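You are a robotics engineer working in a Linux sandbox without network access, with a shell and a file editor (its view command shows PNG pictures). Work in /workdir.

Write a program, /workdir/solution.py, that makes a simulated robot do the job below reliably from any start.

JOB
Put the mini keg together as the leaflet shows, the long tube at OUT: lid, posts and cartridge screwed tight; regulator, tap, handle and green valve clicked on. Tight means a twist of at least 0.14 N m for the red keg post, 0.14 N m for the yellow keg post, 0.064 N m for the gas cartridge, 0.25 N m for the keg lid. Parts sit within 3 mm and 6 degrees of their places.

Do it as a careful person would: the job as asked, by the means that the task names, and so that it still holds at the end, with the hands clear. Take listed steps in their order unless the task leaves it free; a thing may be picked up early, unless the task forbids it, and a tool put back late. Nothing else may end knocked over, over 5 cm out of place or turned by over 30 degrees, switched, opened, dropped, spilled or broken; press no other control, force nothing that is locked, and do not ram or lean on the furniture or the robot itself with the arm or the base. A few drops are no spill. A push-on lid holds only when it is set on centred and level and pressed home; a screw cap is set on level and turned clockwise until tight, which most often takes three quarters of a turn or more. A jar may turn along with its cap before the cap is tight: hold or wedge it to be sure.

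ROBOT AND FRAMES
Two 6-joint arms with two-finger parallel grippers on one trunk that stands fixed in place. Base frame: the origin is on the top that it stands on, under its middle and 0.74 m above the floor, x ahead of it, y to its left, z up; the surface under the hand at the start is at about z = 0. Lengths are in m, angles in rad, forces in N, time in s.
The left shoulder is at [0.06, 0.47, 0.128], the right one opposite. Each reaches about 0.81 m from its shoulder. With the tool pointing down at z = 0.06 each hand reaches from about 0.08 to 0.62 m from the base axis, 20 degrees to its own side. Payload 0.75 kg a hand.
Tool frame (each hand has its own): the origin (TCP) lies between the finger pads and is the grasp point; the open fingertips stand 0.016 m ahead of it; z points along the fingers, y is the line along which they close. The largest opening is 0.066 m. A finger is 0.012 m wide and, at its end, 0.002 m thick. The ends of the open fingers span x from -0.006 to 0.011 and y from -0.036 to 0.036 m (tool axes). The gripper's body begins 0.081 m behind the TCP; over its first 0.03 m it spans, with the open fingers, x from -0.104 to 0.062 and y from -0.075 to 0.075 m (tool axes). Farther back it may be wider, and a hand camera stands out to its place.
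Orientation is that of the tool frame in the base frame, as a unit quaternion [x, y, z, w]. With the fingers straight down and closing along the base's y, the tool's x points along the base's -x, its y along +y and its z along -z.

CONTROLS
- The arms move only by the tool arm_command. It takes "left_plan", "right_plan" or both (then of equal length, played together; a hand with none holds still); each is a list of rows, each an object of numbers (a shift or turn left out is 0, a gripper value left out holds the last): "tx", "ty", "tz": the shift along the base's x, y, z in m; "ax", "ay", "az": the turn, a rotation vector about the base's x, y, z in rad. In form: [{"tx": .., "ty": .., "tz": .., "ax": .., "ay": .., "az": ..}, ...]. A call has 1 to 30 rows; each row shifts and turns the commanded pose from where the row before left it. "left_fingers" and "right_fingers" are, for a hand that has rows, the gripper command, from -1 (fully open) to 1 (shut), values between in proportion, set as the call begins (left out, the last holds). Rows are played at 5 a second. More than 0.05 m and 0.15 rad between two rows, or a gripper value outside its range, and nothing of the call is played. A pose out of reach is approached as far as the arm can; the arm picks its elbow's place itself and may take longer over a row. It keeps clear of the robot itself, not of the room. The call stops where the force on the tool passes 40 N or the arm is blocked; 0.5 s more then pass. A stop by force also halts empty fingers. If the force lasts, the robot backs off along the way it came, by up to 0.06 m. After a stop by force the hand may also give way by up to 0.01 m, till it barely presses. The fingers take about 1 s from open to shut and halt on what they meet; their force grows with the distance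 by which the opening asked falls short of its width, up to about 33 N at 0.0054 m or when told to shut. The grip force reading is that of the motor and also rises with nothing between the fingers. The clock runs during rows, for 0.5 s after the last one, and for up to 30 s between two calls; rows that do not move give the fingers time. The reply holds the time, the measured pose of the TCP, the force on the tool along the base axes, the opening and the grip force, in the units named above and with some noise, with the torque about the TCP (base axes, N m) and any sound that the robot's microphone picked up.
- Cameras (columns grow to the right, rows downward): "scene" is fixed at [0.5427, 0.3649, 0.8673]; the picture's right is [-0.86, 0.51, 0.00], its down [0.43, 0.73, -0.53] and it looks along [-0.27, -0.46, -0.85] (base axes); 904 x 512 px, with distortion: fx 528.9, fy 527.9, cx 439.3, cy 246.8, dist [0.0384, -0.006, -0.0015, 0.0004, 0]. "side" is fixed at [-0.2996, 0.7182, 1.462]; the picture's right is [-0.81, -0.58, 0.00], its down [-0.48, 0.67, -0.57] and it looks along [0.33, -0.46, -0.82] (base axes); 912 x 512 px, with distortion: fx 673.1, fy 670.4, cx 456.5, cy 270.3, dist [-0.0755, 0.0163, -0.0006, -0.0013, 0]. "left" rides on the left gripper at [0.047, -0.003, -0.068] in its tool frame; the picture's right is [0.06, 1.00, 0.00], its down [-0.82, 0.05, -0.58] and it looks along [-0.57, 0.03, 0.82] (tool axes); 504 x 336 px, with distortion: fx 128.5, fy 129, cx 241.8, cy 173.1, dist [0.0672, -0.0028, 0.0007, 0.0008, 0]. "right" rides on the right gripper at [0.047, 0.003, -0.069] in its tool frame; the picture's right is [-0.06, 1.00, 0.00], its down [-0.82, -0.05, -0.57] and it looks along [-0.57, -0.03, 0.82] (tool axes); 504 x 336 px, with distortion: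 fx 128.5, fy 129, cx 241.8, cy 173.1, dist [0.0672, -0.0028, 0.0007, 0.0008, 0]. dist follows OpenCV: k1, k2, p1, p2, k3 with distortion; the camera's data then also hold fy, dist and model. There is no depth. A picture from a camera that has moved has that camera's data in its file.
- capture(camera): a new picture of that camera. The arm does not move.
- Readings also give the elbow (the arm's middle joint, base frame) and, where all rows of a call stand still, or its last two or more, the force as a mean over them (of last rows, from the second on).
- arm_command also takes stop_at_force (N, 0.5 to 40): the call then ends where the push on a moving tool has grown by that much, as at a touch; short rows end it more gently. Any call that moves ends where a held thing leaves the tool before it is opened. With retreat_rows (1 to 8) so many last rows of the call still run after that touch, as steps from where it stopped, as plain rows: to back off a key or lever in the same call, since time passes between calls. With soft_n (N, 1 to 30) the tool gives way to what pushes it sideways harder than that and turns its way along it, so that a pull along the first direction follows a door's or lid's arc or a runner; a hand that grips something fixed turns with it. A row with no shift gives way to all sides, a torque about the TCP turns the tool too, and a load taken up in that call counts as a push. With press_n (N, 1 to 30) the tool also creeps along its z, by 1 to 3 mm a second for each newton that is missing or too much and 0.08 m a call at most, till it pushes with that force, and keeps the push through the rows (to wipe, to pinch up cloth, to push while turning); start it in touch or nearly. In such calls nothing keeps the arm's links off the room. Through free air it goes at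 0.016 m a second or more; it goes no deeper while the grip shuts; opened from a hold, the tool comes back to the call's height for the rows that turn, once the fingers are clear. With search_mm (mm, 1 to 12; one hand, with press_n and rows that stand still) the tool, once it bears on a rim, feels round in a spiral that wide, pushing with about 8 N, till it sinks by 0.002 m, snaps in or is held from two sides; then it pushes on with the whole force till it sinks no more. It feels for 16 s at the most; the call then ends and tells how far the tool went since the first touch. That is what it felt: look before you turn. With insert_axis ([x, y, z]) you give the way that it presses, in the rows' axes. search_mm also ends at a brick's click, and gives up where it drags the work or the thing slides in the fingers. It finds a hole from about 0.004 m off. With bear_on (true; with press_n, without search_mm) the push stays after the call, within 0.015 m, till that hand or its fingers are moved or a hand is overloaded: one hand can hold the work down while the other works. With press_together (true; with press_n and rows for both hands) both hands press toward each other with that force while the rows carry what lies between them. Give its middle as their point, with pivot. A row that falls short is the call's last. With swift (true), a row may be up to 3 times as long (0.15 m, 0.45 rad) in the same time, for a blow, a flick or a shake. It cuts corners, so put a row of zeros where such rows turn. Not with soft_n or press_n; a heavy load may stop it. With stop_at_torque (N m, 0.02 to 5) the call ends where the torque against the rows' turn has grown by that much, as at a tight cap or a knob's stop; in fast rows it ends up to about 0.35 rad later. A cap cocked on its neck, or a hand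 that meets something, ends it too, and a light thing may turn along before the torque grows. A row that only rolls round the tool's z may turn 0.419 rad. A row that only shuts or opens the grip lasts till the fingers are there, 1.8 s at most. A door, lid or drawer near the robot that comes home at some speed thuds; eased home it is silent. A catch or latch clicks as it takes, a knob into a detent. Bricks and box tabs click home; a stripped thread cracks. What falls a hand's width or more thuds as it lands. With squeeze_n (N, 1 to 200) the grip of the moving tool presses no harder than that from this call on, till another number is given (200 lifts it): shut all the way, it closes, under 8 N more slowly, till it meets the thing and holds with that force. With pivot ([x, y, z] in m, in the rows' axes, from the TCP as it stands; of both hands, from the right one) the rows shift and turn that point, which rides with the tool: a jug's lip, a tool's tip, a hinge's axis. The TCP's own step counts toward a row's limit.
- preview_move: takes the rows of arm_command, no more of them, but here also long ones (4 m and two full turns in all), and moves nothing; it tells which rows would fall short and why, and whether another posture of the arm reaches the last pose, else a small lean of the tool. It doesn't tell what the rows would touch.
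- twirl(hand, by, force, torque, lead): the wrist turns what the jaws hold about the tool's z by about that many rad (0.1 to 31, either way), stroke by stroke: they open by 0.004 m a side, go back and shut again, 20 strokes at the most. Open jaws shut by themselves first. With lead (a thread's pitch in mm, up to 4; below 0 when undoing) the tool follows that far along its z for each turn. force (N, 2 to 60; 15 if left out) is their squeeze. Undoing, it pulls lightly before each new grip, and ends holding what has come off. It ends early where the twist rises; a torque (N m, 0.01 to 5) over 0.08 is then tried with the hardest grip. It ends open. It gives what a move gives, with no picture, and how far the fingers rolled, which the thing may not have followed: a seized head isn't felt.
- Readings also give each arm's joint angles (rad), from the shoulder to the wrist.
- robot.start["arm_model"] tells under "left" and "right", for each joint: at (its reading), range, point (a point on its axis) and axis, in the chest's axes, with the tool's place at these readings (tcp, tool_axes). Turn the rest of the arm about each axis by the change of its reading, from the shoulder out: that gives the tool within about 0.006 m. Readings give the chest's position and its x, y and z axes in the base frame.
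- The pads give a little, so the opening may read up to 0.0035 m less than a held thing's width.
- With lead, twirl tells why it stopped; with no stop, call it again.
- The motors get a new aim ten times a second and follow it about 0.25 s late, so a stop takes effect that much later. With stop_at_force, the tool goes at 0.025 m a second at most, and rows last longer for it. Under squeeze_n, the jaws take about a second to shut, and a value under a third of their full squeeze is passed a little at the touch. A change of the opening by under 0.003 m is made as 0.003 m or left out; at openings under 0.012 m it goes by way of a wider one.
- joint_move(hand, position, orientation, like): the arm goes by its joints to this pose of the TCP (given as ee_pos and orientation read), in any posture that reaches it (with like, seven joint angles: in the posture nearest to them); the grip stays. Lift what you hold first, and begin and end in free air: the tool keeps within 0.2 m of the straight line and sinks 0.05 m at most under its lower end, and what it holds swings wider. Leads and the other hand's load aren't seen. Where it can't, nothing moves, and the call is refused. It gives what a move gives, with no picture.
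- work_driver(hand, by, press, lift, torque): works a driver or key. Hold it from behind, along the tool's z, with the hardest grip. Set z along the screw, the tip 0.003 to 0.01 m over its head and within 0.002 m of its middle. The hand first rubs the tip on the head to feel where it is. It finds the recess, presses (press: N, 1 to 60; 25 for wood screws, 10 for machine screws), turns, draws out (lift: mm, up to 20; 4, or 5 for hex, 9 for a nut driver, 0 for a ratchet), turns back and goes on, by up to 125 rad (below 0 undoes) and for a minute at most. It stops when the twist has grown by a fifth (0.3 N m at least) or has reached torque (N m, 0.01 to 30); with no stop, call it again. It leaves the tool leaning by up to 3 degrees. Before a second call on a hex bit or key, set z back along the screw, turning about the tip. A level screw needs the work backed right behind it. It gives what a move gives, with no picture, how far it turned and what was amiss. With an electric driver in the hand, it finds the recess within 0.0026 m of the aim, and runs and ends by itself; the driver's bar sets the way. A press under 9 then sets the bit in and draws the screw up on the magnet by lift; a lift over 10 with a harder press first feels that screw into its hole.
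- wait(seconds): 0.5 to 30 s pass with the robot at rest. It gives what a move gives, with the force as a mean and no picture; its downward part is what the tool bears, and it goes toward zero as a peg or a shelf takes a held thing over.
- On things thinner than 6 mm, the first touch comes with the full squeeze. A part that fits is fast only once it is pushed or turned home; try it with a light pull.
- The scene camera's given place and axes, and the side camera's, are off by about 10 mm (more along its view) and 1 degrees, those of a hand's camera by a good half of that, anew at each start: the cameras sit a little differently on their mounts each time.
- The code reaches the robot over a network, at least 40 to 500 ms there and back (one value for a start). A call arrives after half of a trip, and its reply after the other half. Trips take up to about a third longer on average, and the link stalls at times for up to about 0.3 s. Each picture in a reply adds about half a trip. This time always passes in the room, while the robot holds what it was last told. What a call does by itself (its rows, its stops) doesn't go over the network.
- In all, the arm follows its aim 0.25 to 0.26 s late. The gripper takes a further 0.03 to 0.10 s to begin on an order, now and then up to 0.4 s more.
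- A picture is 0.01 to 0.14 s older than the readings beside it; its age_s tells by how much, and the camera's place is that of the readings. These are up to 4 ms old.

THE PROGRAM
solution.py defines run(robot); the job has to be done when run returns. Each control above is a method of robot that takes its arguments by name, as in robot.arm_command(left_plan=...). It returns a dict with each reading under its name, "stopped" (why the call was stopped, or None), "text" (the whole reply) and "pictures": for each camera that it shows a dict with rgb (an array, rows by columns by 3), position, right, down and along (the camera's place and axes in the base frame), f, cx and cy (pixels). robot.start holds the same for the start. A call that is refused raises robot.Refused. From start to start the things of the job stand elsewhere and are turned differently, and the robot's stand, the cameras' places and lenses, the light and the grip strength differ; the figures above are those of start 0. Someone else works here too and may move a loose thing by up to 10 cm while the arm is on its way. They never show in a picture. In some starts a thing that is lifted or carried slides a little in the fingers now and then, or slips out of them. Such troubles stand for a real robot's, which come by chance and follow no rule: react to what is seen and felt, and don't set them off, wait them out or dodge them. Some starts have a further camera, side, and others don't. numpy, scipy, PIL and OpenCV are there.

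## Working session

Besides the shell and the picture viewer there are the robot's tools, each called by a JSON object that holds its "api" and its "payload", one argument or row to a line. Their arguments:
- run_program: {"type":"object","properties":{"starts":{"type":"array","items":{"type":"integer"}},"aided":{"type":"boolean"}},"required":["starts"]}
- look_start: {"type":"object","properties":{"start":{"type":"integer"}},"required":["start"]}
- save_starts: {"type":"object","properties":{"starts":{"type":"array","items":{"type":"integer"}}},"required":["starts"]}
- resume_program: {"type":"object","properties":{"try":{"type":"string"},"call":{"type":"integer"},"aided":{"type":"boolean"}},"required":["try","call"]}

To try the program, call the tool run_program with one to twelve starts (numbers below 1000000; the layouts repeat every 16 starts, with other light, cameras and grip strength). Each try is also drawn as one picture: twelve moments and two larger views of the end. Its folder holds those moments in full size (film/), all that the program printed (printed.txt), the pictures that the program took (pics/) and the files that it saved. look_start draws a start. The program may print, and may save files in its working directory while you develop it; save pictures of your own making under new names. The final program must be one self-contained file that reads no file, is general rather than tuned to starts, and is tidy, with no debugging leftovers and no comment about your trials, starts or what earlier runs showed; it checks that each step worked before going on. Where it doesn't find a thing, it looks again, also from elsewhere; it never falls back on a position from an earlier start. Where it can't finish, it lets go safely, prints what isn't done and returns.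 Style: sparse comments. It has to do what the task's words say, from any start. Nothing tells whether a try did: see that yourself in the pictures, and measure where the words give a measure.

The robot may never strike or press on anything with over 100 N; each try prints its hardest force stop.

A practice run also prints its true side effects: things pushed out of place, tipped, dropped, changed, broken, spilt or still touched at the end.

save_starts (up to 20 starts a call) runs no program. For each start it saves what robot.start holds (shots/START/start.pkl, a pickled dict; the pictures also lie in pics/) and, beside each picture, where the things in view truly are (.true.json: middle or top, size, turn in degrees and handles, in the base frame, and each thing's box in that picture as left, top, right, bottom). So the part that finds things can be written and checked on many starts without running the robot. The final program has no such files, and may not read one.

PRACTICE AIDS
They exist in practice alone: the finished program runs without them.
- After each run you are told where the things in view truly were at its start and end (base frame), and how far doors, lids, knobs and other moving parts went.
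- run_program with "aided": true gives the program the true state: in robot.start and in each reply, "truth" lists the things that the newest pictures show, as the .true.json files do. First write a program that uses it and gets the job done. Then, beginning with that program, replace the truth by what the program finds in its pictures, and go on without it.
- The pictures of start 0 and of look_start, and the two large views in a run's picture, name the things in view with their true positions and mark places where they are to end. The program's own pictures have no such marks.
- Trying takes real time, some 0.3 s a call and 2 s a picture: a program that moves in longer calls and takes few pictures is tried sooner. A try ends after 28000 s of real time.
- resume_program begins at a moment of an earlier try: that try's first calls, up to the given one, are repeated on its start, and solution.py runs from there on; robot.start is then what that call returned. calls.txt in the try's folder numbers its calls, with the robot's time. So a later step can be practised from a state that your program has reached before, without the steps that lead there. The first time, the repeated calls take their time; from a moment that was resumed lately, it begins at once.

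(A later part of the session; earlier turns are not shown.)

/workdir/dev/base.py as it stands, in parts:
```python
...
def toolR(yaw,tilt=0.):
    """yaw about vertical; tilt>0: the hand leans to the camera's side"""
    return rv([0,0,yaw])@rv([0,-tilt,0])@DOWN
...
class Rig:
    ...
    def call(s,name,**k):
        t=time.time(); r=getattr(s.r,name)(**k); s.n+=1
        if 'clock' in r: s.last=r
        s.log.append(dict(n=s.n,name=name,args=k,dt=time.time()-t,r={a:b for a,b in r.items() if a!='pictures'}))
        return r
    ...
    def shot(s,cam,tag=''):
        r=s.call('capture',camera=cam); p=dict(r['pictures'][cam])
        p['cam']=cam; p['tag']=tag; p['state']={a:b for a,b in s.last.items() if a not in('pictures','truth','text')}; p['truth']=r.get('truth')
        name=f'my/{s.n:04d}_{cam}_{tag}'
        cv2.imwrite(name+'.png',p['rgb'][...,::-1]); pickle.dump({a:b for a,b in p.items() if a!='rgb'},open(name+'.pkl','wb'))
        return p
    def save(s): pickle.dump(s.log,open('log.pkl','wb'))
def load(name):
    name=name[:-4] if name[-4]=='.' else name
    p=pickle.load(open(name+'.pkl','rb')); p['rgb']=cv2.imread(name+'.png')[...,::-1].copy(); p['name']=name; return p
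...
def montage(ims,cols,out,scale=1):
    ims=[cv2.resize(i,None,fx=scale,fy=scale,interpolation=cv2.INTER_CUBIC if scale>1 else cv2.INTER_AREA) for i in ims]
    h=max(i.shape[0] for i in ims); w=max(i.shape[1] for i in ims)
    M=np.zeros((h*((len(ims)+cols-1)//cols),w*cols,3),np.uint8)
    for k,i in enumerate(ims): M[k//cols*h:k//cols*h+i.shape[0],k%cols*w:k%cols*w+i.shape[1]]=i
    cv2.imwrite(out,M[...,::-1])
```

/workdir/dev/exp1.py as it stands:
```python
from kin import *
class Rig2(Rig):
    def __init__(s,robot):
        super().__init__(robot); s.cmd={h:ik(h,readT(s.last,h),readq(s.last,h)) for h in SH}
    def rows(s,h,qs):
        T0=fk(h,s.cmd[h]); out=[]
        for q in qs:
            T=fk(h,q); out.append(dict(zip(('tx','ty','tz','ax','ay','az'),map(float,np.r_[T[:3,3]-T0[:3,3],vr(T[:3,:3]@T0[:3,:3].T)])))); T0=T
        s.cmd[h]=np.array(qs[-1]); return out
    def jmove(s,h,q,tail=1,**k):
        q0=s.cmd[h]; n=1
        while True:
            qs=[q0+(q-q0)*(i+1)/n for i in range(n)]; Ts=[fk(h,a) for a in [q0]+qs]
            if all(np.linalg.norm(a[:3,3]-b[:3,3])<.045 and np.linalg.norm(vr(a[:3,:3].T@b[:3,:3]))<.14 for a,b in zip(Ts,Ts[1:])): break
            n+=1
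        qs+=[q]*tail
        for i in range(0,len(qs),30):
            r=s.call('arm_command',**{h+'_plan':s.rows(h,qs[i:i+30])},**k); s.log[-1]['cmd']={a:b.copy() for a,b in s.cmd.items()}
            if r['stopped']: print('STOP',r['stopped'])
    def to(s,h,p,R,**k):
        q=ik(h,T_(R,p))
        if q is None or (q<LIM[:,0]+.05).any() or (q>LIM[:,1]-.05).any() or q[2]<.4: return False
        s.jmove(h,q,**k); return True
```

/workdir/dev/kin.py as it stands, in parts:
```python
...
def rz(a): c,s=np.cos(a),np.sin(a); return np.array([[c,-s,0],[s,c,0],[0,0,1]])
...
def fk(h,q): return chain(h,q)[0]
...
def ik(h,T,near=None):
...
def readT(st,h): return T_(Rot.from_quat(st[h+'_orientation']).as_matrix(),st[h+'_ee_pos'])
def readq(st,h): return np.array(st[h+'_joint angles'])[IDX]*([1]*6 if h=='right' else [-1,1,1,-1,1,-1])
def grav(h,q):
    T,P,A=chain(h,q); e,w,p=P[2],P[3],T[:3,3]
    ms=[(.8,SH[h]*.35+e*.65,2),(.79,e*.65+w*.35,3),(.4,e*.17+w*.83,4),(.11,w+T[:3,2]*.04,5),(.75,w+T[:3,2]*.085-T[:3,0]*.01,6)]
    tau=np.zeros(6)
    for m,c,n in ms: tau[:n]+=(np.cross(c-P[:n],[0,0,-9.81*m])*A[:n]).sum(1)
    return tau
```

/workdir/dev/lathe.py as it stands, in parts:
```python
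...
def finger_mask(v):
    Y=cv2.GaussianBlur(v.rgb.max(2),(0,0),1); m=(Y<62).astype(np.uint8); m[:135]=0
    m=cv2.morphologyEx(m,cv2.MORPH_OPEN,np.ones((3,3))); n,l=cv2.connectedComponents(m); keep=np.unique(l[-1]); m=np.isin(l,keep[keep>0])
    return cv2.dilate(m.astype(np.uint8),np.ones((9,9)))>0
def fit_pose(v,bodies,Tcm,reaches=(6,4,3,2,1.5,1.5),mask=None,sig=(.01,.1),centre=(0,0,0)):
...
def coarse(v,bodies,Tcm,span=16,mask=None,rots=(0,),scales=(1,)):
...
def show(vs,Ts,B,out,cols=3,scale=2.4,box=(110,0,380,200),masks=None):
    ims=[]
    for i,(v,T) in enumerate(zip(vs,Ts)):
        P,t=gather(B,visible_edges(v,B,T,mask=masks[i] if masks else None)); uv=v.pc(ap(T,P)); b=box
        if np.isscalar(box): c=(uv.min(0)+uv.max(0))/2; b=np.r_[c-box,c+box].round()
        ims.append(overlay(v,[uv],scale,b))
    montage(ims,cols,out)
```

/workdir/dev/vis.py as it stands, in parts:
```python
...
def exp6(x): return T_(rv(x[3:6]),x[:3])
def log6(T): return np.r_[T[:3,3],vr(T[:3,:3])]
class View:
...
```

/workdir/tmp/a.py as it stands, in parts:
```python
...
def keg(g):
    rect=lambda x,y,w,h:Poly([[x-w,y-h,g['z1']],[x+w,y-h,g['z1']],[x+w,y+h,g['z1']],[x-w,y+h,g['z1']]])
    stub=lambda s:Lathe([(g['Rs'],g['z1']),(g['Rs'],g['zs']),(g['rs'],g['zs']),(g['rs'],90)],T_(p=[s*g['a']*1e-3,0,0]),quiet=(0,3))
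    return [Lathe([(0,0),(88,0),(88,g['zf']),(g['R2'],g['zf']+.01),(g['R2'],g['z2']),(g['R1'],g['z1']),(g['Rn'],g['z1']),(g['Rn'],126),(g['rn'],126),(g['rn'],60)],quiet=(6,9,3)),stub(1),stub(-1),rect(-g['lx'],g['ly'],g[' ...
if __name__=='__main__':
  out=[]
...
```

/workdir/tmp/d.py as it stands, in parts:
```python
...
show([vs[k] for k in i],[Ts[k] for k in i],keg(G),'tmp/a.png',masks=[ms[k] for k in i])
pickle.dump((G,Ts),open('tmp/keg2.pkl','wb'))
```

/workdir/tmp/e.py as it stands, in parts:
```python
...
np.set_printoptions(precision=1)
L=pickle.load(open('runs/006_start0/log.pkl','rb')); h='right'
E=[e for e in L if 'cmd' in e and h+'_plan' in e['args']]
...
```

View /workdir/tmp/a.png

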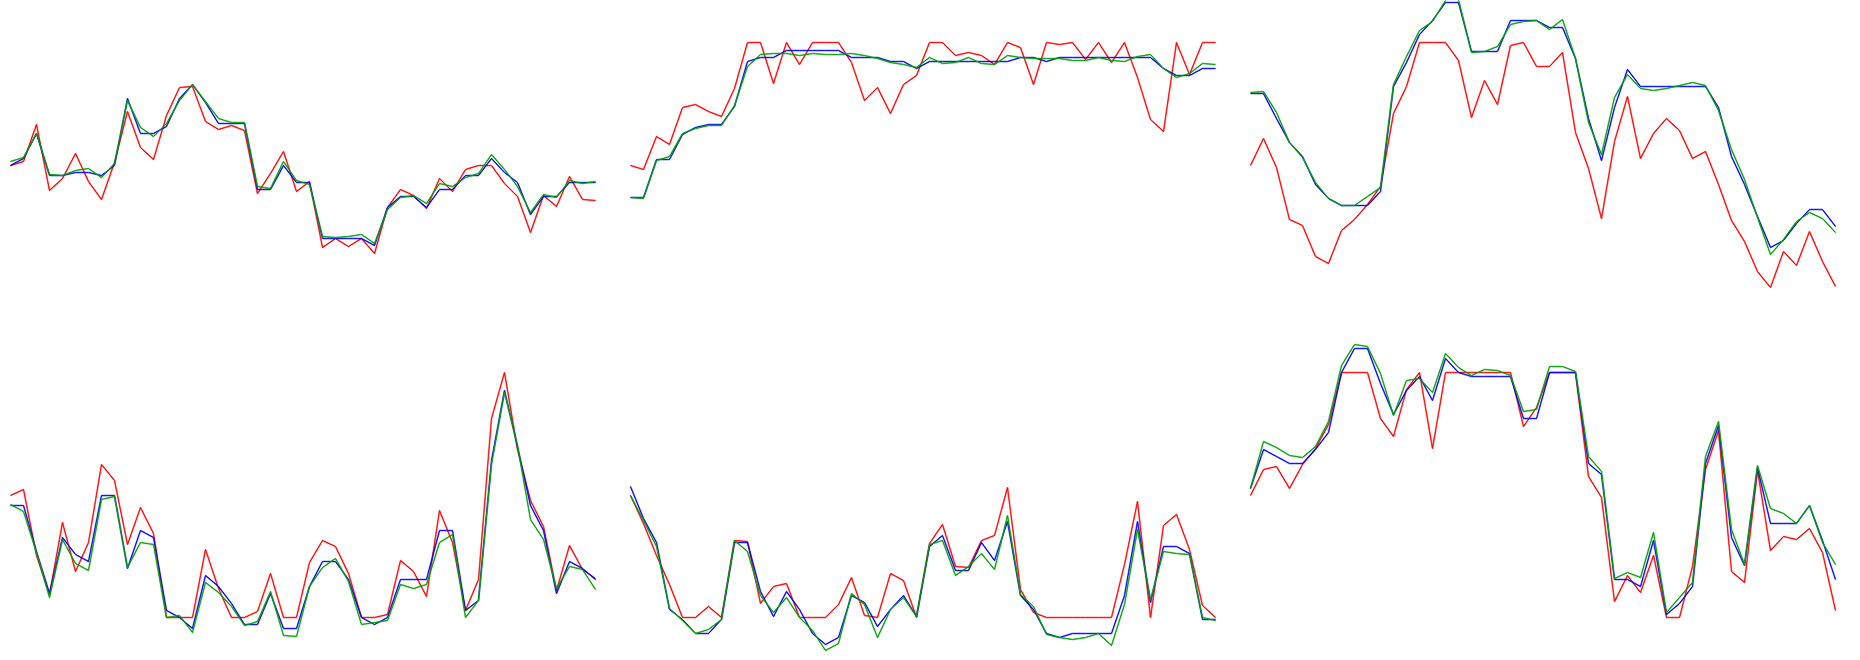

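```bash
cd /workdir; cat > tmp/f.py <<'E'
import sys,glob; sys.path.insert(0,'dev'); sys.path.insert(0,'tmp')
from a import keg
from kin import *
G=pickle.load(open('tmp/keg2.pkl','rb'))[0]
for k in G:
    if k[0]!='z': G[k]*=1.025
G.update(z1=114,z2=108,zs=124,R1=82)
def nominal(h):
    p,r,d={'left':([.047,-.003,-.068],[.06,1,0],[-.82,.05,-.58]),'right':([.047,.003,-.069],[-.06,1,0],[-.82,-.05,-.57])}[h]
    return T_(Rot.from_matrix(np.array([r,d,np.cross(r,d)]).T).as_matrix(),p)
S=T_(p=(0,0,.114))
class Set:
    def __init__(s,run,h,K):
        s.h=h; s.K=K; s.vs=[View(load(f)) for f in sorted(glob.glob(f'{run}/my/*_{h}_*.png'))]; s.ms=[finger_mask(v) for v in s.vs]
        Xs=[inv(readT(v.p['state'],h))@v.T for v in s.vs]; s.X=Xs[0]@exp6(np.median([log6(inv(Xs[0])@X) for X in Xs],0))
        s.qs=[ik(h,v.T@inv(s.X),readq(v.p['state'],h)) for v in s.vs]; s.gs=[grav(h,q) for q in s.qs]; s.Ts={}; s.cov={}; s.x=np.zeros(17)
    def pred(s,x,i): return inv(fk(s.h,s.qs[i]+x[:6]+np.r_[0,x[12:14],0,0,0]*s.gs[i])@s.X@exp6(x[6:12]))@s.K@T_(rz(x[14]),[x[15],x[16],0])
    def fit(s):
        sg=np.r_[.01,.02,.02,.05,.05,.1,.005,.005,.005,.01,.01,.01,.003,.003,.005,.0003,.0003]
        Ls={i:np.linalg.cholesky(np.linalg.inv(s.cov[i]+np.diag(np.repeat([.0003,.002],3)**2))).T for i in s.Ts}
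        s.x=least_squares(lambda x:np.concatenate([Ls[i]@log6(inv(s.pred(x,i)@S)@s.Ts[i]@S) for i in s.Ts]+[x/sg]),s.x,loss='soft_l1',x_scale=sg).x
    def track(s,B,first):
        for i,v in enumerate(s.vs):
            T=s.pred(s.x,i)
            if first:
                best=None
                for roll in (np.radians([-7,-3.5,0,3.5,7]) if i==0 else (0,)):
                    x=s.x.copy(); x[5]+=roll; T=coarse(v,B,s.pred(x,i),mask=s.ms[i],scales=(.92,.95,.975,1,1.025,1.05) if i==0 else (.98,1,1.02),span=16 if i<18 else 8)
                    T,r=fit_pose(v,B,T,mask=s.ms[i],centre=(0,0,.114))
                    if best is None or r['w'].mean()>best[1]['w'].mean(): best=T,r
                T,r=best
            else: T,r=fit_pose(v,B,T,(3,2,1.5,1.5),mask=s.ms[i],centre=(0,0,.114))
            s.Ts[i]=T; s.cov[i]=r['cov']
            if first and (i==0 or i>14): s.fit()
        s.fit()
    def report(s):
        E=np.array([log6(inv(s.pred(s.x,i)@S)@s.Ts[i]@S) for i in s.Ts])*np.repeat([1e3,57.3],3)
        print(s.h,s.x); print(' mad fric',1.48*np.median(abs(E[:15]),0),'cal',1.48*np.median(abs(E[15:]),0)); return E
if __name__=='__main__':
  sets=[]
  for run,K in (('runs/006_start0',T_(rz(-np.pi/2),[.326,-.062,0])),('runs/006_start8',T_(rz(-np.pi/2),[.298,-.06,0]))):
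    for h in ('right','left'):
        s=Set(run,h,K); s.track(keg(G),True); s.track(keg(G),False); s.report(); sets.append(s)
  pickle.dump((G,[(s.x,s.Ts,s.cov) for s in sets]),open('tmp/sets.pkl','wb'))
  s=sets[0]; i=[0,16,18,20,22,24]; s2=sets[1]
  show([s.vs[k] for k in i]+[s2.vs[k] for k in i],[s.Ts[k] for k in i]+[s2.Ts[k] for k in i],keg(G),'tmp/a.png',cols=4,scale=1.6,box=(95,0,395,230))
E
time python3 tmp/f.py
```

```text
right [-0.0106  0.0038 -0.0077  0.0065  0.0273 -0.0374  0.0007  0.0034 -0.0098 -0.0084  0.0005 -0.0002 -0.0004 -0.0003 -0.0092  0.0003 -0.0003]
 mad fric [0.2101 0.3239 0.1432 0.2354 0.1031 0.1679] cal [0.2459 0.2241 0.2613 0.2908 0.2609 0.1761]
left [ 0.0268 -0.0109 -0.0013 -0.0895 -0.0005  0.0175 -0.0015 -0.0021  0.0023  0.0042  0.0045  0.0036  0.0001 -0.0004  0.0013  0.0042  0.0001]
 mad fric [0.1576 0.1917 0.2685 0.1086 0.1577 0.0507] cal [0.2018 0.219  0.3205 0.2515 0.4503 0.179 ]
right [-0.0052  0.0006 -0.015  -0.0072  0.0212  0.0424 -0.0006  0.0021 -0.0071  0.0005 -0.0014 -0.0004 -0.0002  0.0025 -0.008   0.0001 -0.0001]
 mad fric [0.1224 0.1453 0.1633 0.2976 0.1275 0.3063] cal [0.615  0.3042 0.2625 0.506  0.2678 0.6379]
left [-0.0008 -0.0015  0.0017 -0.0275 -0.0093 -0.0601  0.0056  0.0006 -0.0022  0.0002 -0.0028 -0.0036  0.0002 -0.0018  0.0113  0.0031  0.0001]
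 mad fric [0.1469 0.1018 0.1354 0.2897 0.0923 0.0597] cal [0.2444 0.1053 0.2399 0.235  0.395  0.0809]
real	0m38.495s
user	0m37.342s
sys	0m1.340s
```

View /workdir/tmp/a.png

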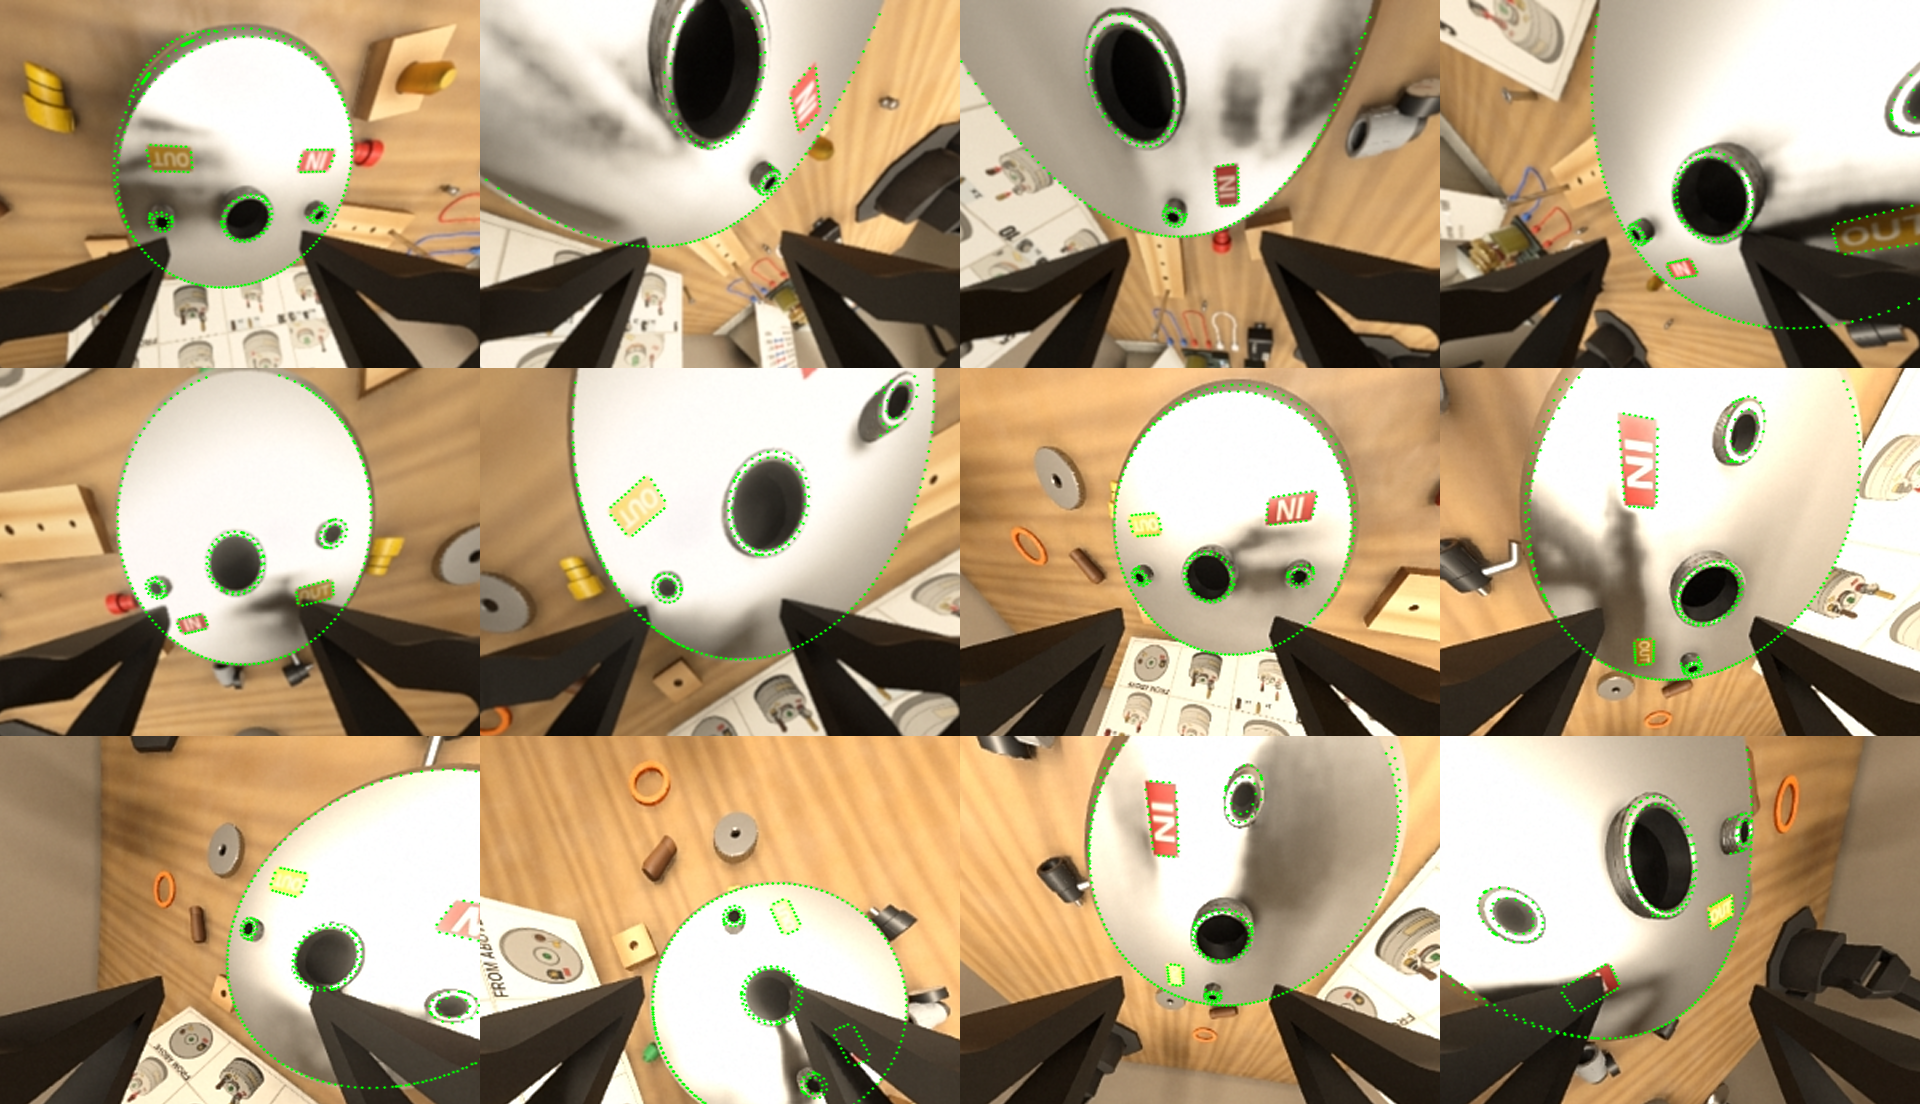

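```bash
cd /workdir
cat > solution.py <<'E'
import sys; sys.path.insert(0,'/workdir/dev')
from exp1 import *
def run(robot):
    g=Rig2(robot)
    park={'left':[.25,.4,.25],'right':[.25,-.42,.25]}
    for h in park: g.to(h,park[h],DOWN)
    for h,y in (('right',-.2),('left',.3)):
        g.to(h,[.17,y,.16],toolR(0,-.75),tail=2)
        for f in (-1,-.5,0,.4,.7,1,-1):
            g.call('arm_command',**{h+'_plan':[{'tx':0.}]*6,h+'_fingers':f}); g.shot(h,'fing'); print(h,f,g.last[h+'_opening'],g.last[h+'_grasp_force'])
        g.to(h,park[h],DOWN)
    g.to('left',[.15,-.0,.27],toolR(-1.57,.95),tail=2)
    for yaw,f in ((0,-1),(1.57,-1),(-1.57,1)):
        g.to('right',[.15,-.13,.2],toolR(yaw,0),right_fingers=f,tail=5); g.shot('left','hand'); g.shot('right','hand')
    g.to('left',park['left'],DOWN)
    h='right'
    g.to(h,[.3,-.35,.04],DOWN,tail=2); p=np.array([.3,-.35,.04])
    for i in range(14):
        p[2]-=.004; g.to(h,p,DOWN,tail=2); q=readq(g.last,h); print(round(p[2],3),g.last[h+'_ee_pos'],g.last[h+'_wrist_force'],g.last[h+'_torque'],((g.cmd[h]-q)*1e3).round(0))
        if g.last[h+'_wrist_force'][2]>28: break
    for d in ([0,1,0],)*4+([0,-1,0],)*4+([1,0,0],)*4:
        p+=np.array(d)*.003; g.to(h,p,DOWN,tail=2); q=readq(g.last,h); print(d,g.last[h+'_ee_pos'],g.last[h+'_wrist_force'],g.last[h+'_torque'],((g.cmd[h]-q)*1e3).round(0))
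    g.to(h,[.3,-.35,.1],DOWN)
    g.save()
E
```

```text
(no output)
```

{"api": "run_program", "payload": {
  "starts": [8]
}}

```text
start 8: the program ran to its end; ended at 99 s after 72 calls; force stops 3, the hardest at 42 N; side effects: none; picture: runs/007_start8/film.png
truly, at the start (base frame, m): mini keg middle [0.298, -0.06, 0.063], turned -90.0 degrees; short dip tube middle [0.382, 0.252, 0.018], turned 178.0 degrees; long dip tube middle [0.398, 0.204, 0.057], turned -90.0 degrees; poppet valve middle [0.455, 0.159, 0.013], turned -173.0 degrees; poppet valve middle [0.22, 0.249, 0.013], turned -154.0 degrees; lid gasket middle [0.111, -0.182, 0.003], turned 105.0 degrees; keg lid middle [0.403, -0.304, 0.007], turned -91.0 degrees; relief valve middle [0.42, -0.031, 0.009], turned 125.0 degrees; red keg post middle [0.33, 0.116, 0.013], turned -22.0 degrees; yellow keg post middle [0.175, -0.091, 0.013], turned 109.0 degrees; gas regulator middle [0.279, 0.265, 0.014], turned 32.0 degrees; tap coupler middle [0.401, -0.401, 0.01], turned -153.0 degrees; tap handle middle [0.234, -0.264, 0.011], turned -38.0 degrees; gas cartridge middle [0.132, 0.214, 0.009], turned 161.0 degrees; cartridge block middle [0.218, 0.15, 0.015], turned -90.0 degrees; tube block middle [0.398, 0.15, 0.011], turned -90.0 degrees
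truly, at the end (base frame, m): mini keg middle [0.298, -0.06, 0.063], turned -90.0 degrees; short dip tube middle [0.382, 0.252, 0.018], turned 178.0 degrees; long dip tube middle [0.398, 0.204, 0.057], turned -90.0 degrees; poppet valve middle [0.455, 0.159, 0.013], turned -173.0 degrees; poppet valve middle [0.22, 0.249, 0.013], turned -154.0 degrees; lid gasket middle [0.111, -0.182, 0.003], turned 105.0 degrees; keg lid middle [0.403, -0.304, 0.007], turned -91.0 degrees; relief valve middle [0.42, -0.031, 0.009], turned 125.0 degrees; yellow keg post middle [0.175, -0.091, 0.013], turned 109.0 degrees; gas regulator middle [0.279, 0.265, 0.014], turned 32.0 degrees; tap coupler middle [0.401, -0.401, 0.01], turned -153.0 degrees; tap handle middle [0.234, -0.264, 0.011], turned -38.0 degrees; gas cartridge middle [0.132, 0.214, 0.009], turned 161.0 degrees; valve block middle [0.428, -0.2, 0.008], turned -90.0 degrees; white lead middle [0.329, 0.384, 0.003]; white plug middle [0.309, 0.481, 0.006], turned -180.0 degrees
, -0.3509, 0.0172] [0.5, 0.3, 2.6] [-0.04, 0.1, 0.06] [ 1. 25. -8. -2. -7.  8.]
0.008 [0.2986, -0.3509, 0.0162] [-6.4, -1.9, 24.4] [-0.14, 0.2, 0.01] [  3.  35.  -5.  -3. -18.   8.]
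STOP stopped in row 3 (right hand): the force on the tool passed its limit at 42 N (the readings are from after the stop); the commanded pose is now the measured one
0.004 [0.2986, -0.3514, 0.0164] [-1.9, -1.5, 5.0] [0.01, -0.06, 0.02] [  5.  47.  -1.  -3. -36.  10.]
0.0 [0.2986, -0.3514, 0.0163] [-6.3, -3.6, 17.8] [-0.13, 0.17, 0.02] [  5.  59.   3.  -3. -51.  12.]
STOP stopped in row 3 (right hand): the force on the tool passed its limit at 42 N (the readings are from after the stop); the commanded pose is now the measured one
-0.004 [0.2986, -0.3514, 0.0164] [-1.9, -0.2, 4.8] [0.02, -0.12, 0.01] [  5.  73.   5.  -3. -65.  12.]
-0.008 [0.2986, -0.3514, 0.0163] [-5.5, -2.0, 18.2] [-0.13, 0.18, 0.03] [  5.  83.   9.  -5. -81.  14.]
-0.012 [0.2986, -0.3514, 0.0161] [-12.3, -6.0, 36.9] [-0.16, 0.33, 0.03] [  5.  96.  12.  -5. -95.  14.]
[0, 1, 0] [0.2986, -0.3514, 0.0161] [-15.9, -9.3, 38.7] [-0.12, 0.22, 0.02] [ 15.  99.   7.  -5. -94.  24.]
[0, 1, 0] [0.2985, -0.3512, 0.0161] [-16.3, -13.0, 36.9] [-0.14, 0.17, 0.11] [ 20. 103.   2.   0. -92.  26.]
[0, 1, 0] [0.2985, -0.3511, 0.0161] [-17.5, -15.8, 37.2] [-0.1, 0.15, 0.08] [ 29. 106.  -3.   3. -91.  29.]
[0, 1, 0] [0.2985, -0.3508, 0.0161] [-17.5, -18.1, 38.9] [-0.14, 0.14, 0.08] [ 35. 108.  -6.   9. -91.  27.]
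[0, -1, 0] [0.2985, -0.3508, 0.0161] [-18.0, -14.5, 36.7] [-0.21, 0.13, 0.1] [ 25. 104.  -1.   9. -95.  15.]
[0, -1, 0] [0.2985, -0.3508, 0.0161] [-16.0, -11.0, 38.9] [-0.27, 0.25, 0.0] [ 15. 101.   4.   7. -96.   8.]
[0, -1, 0] [0.2986, -0.3509, 0.0161] [-13.2, -9.6, 40.4] [-0.25, 0.32, 0.02] [ 10.  97.   9.   2. -96.   5.]
[0, -1, 0] [0.2985, -0.3511, 0.0161] [-12.4, -5.7, 36.1] [-0.22, 0.33, -0.08] [  5.  98.  10.  -5. -92.   5.]
STOP stopped in row 3 (right hand): the force on the tool passed its limit at 41 N (the readings are from after the stop); the commanded pose is now the measured one
[1, 0, 0] [0.2986, -0.3512, 0.0164] [-0.4, -0.3, 7.4] [0.0, -0.05, 0.02] [ -0. 106.   0.  -7. -90.   2.]
[1, 0, 0] [0.2986, -0.3516, 0.0164] [-2.9, -1.3, 1.3] [-0.01, -0.07, 0.03] [ -2. 112. -10.  -9. -89.   2.]
[1, 0, 0] [0.2988, -0.3516, 0.0162] [-10.4, -3.3, 11.7] [-0.06, -0.01, 0.0] [ -7. 112. -12. -10. -95.   0.]
[1, 0, 0] [0.2989, -0.3516, 0.0162] [-13.8, -4.7, 12.7] [-0.04, 0.04, 0.01] [ -10.  114.  -15.  -12. -101.    1.]
```

```bash
cd /workdir; head -14 runs/007_start8/printed.txt | tr '\n' ';'; python3 -c "
import sys,glob; sys.path.insert(0,'dev')
from base import *
fs=sorted(glob.glob('runs/007_start8/my/*fing.png')); ims=[load(f)['rgb'] for f in fs]
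g=lambda i:(255*(i/255.)**.55).astype(np.uint8)
hs=[g(load(f)['rgb'][40:290,100:400]) for f in sorted(glob.glob('runs/007_start8/my/*left_hand.png'))]
montage([g(ims[i][120:,:]) for i in (0,2,5,7)],2,'tmp/a.png',1.9); montage(hs,3,'tmp/b.png',2)"
```

```text
right -1 0.0659 0.0;right -0.5 0.0499 0.0;right 0 0.033 0.0;right 0.4 0.02 0.0;right 0.7 0.0099 0.2;right 1 0.0 25.6;right -1 0.0659 0.0;left -1 0.0659 0.0;left -0.5 0.0499 0.0;left 0 0.033 0.1;left 0.4 0.02 0.0;left 0.7 0.0099 0.1;left 1 0.0 25.6;left -1 0.0659 0.0;
```

View /workdir/tmp/a.png

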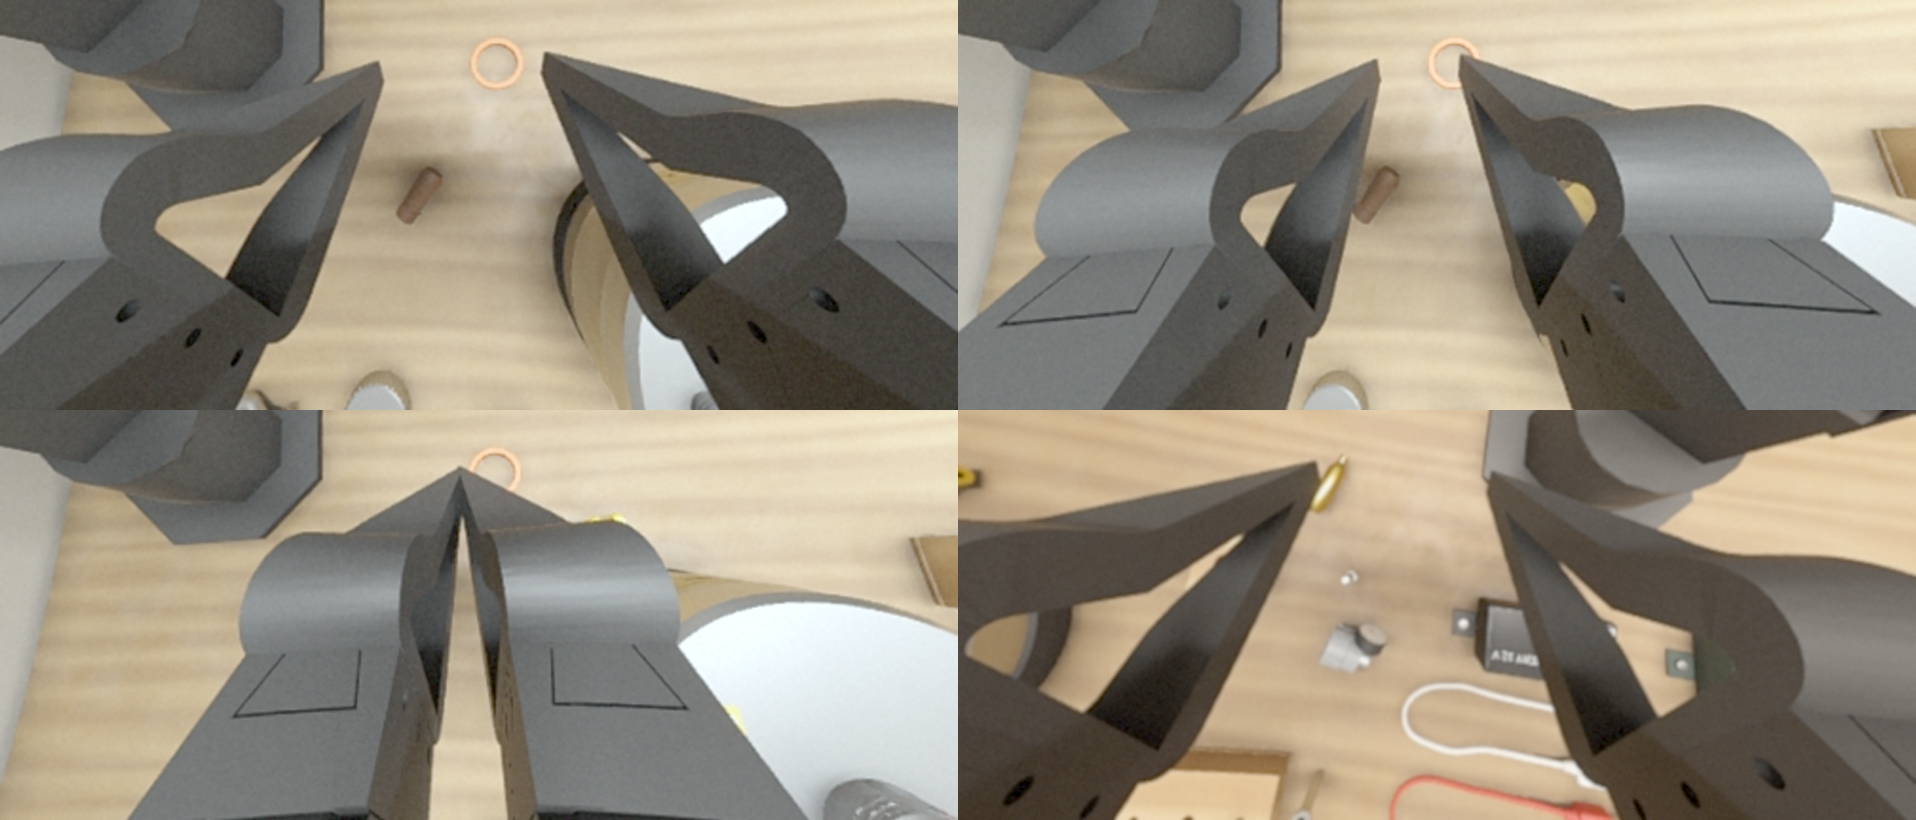

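View /workdir/tmp/b.png

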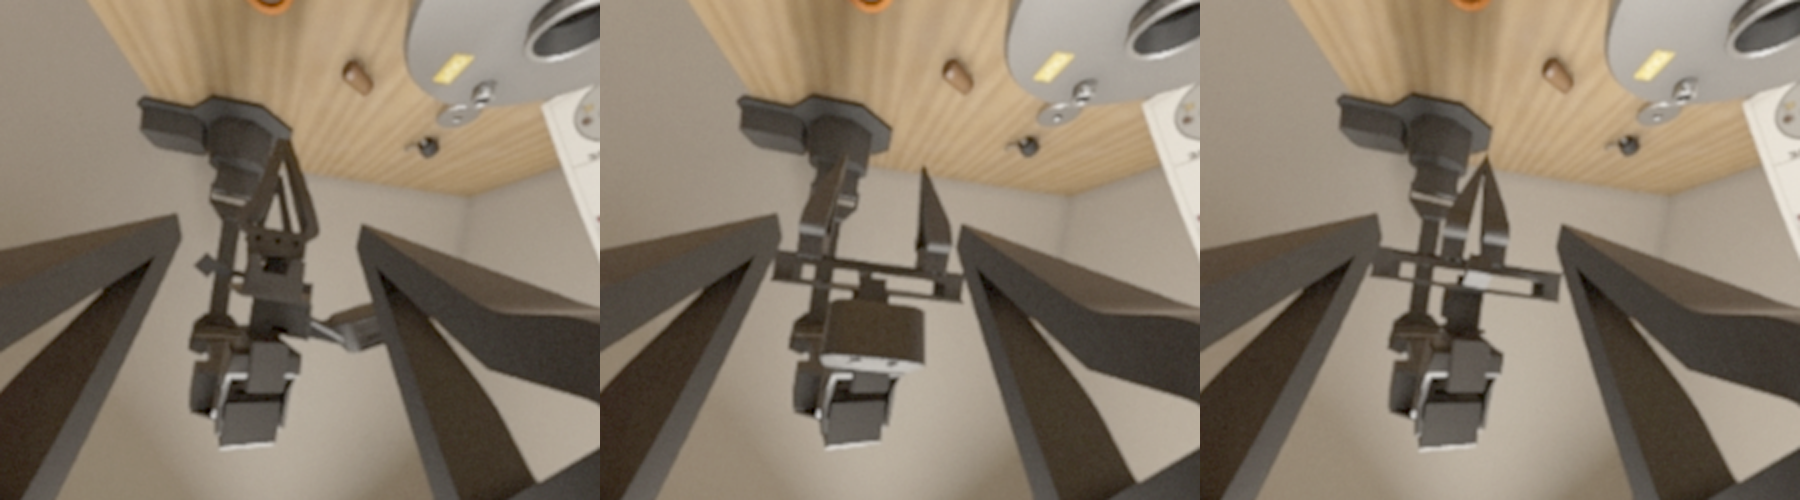

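```bash
cd /workdir && ls -la . dev tmp runs && wc -l dev/*.py tmp/*.py
```

```text
.:
total 40
drwxr-xr-x  8 agent agent 4096 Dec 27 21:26 .
drwxr-xr-x 22 root  root  4096 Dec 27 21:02 ..
drwxr-xr-x  3 agent agent 4096 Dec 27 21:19 dev
drwxr-xr-x  2 agent agent 4096 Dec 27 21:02 pics
drwxr-xr-x  9 agent agent 4096 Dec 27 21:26 runs
drwxr-xr-x 18 agent agent 4096 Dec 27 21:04 shots
-rw-r--r--  1 agent agent 1362 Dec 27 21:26 solution.py
drwxr-xr-x  3 agent agent 4096 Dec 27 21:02 start0
drwxr-xr-x  2 agent agent 4096 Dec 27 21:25 tmp

dev:
total 40
drwxr-xr-x 3 agent agent 4096 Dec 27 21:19 .
drwxr-xr-x 8 agent agent 4096 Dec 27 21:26 ..
drwxr-xr-x 2 agent agent 4096 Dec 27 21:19 __pycache__
-rw-r--r-- 1 agent agent 3593 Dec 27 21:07 base.py
-rw-r--r-- 1 agent agent 1170 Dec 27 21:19 exp1.py
-rw-r--r-- 1 agent agent 2190 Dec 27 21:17 kin.py
-rw-r--r-- 1 agent agent 8996 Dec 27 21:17 lathe.py
-rw-r--r-- 1 agent agent 2432 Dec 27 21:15 vis.py

runs:
total 36
drwxr-xr-x 9 agent agent 4096 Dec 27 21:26 .
drwxr-xr-x 8 agent agent 4096 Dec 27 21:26 ..
drwxr-xr-x 3 agent agent 4096 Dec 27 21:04 002_start1
drwxr-xr-x 4 agent agent 4096 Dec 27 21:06 003_start1
drwxr-xr-x 5 agent agent 4096 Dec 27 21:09 004_start1
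drwxr-xr-x 5 agent agent 4096 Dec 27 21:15 005_start1
drwxr-xr-x 5 agent agent 4096 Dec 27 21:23 006_start0
drwxr-xr-x 5 agent agent 4096 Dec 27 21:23 006_start8
drwxr-xr-x 5 agent agent 4096 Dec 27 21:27 007_start8

tmp:
total 14628
drwxr-xr-x 2 agent agent    4096 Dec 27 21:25 .
drwxr-xr-x 8 agent agent    4096 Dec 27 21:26 ..
-rw-r--r-- 1 agent agent 1640896 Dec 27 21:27 a.png
-rw-r--r-- 1 agent agent    1231 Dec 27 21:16 a.py
-rw-r--r-- 1 agent agent  970522 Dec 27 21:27 b.png
-rw-r--r-- 1 agent agent     852 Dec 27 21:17 b.py
-rw-r--r-- 1 agent agent     303 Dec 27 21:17 c.py
-rw-r--r-- 1 agent agent    1284 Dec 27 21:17 d.py
-rw-r--r-- 1 agent agent     867 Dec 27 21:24 e.py
-rw-r--r-- 1 agent agent    2953 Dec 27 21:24 f.py
-rw-r--r-- 1 agent agent    2953 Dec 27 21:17 keg.pkl
-rw-r--r-- 1 agent agent    2987 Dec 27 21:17 keg2.pkl
-rw-r--r-- 1 agent agent 1590821 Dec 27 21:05 l.png
-rw-r--r-- 1 agent agent     294 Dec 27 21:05 l.py
-rw-r--r-- 1 agent agent     597 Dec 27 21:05 m.py
-rw-r--r-- 1 agent agent 2546776 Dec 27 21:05 m0.png
-rw-r--r-- 1 agent agent 2684530 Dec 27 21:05 m1.png
-rw-r--r-- 1 agent agent 2651609 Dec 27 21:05 m2.png
-rw-r--r-- 1 agent agent 2756080 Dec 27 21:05 m3.png
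-rw-r--r-- 1 agent agent   73291 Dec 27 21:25 sets.pkl
-rw-r--r-- 1 agent agent     629 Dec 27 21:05 t.py
   61 dev/base.py
   23 dev/exp1.py
   34 dev/kin.py
  138 dev/lathe.py
   41 dev/vis.py
   19 tmp/a.py
   14 tmp/b.py
    5 tmp/c.py
   22 tmp/d.py
   15 tmp/e.py
   46 tmp/f.py
    5 tmp/l.py
   14 tmp/m.py
   14 tmp/t.py
  451 total
```

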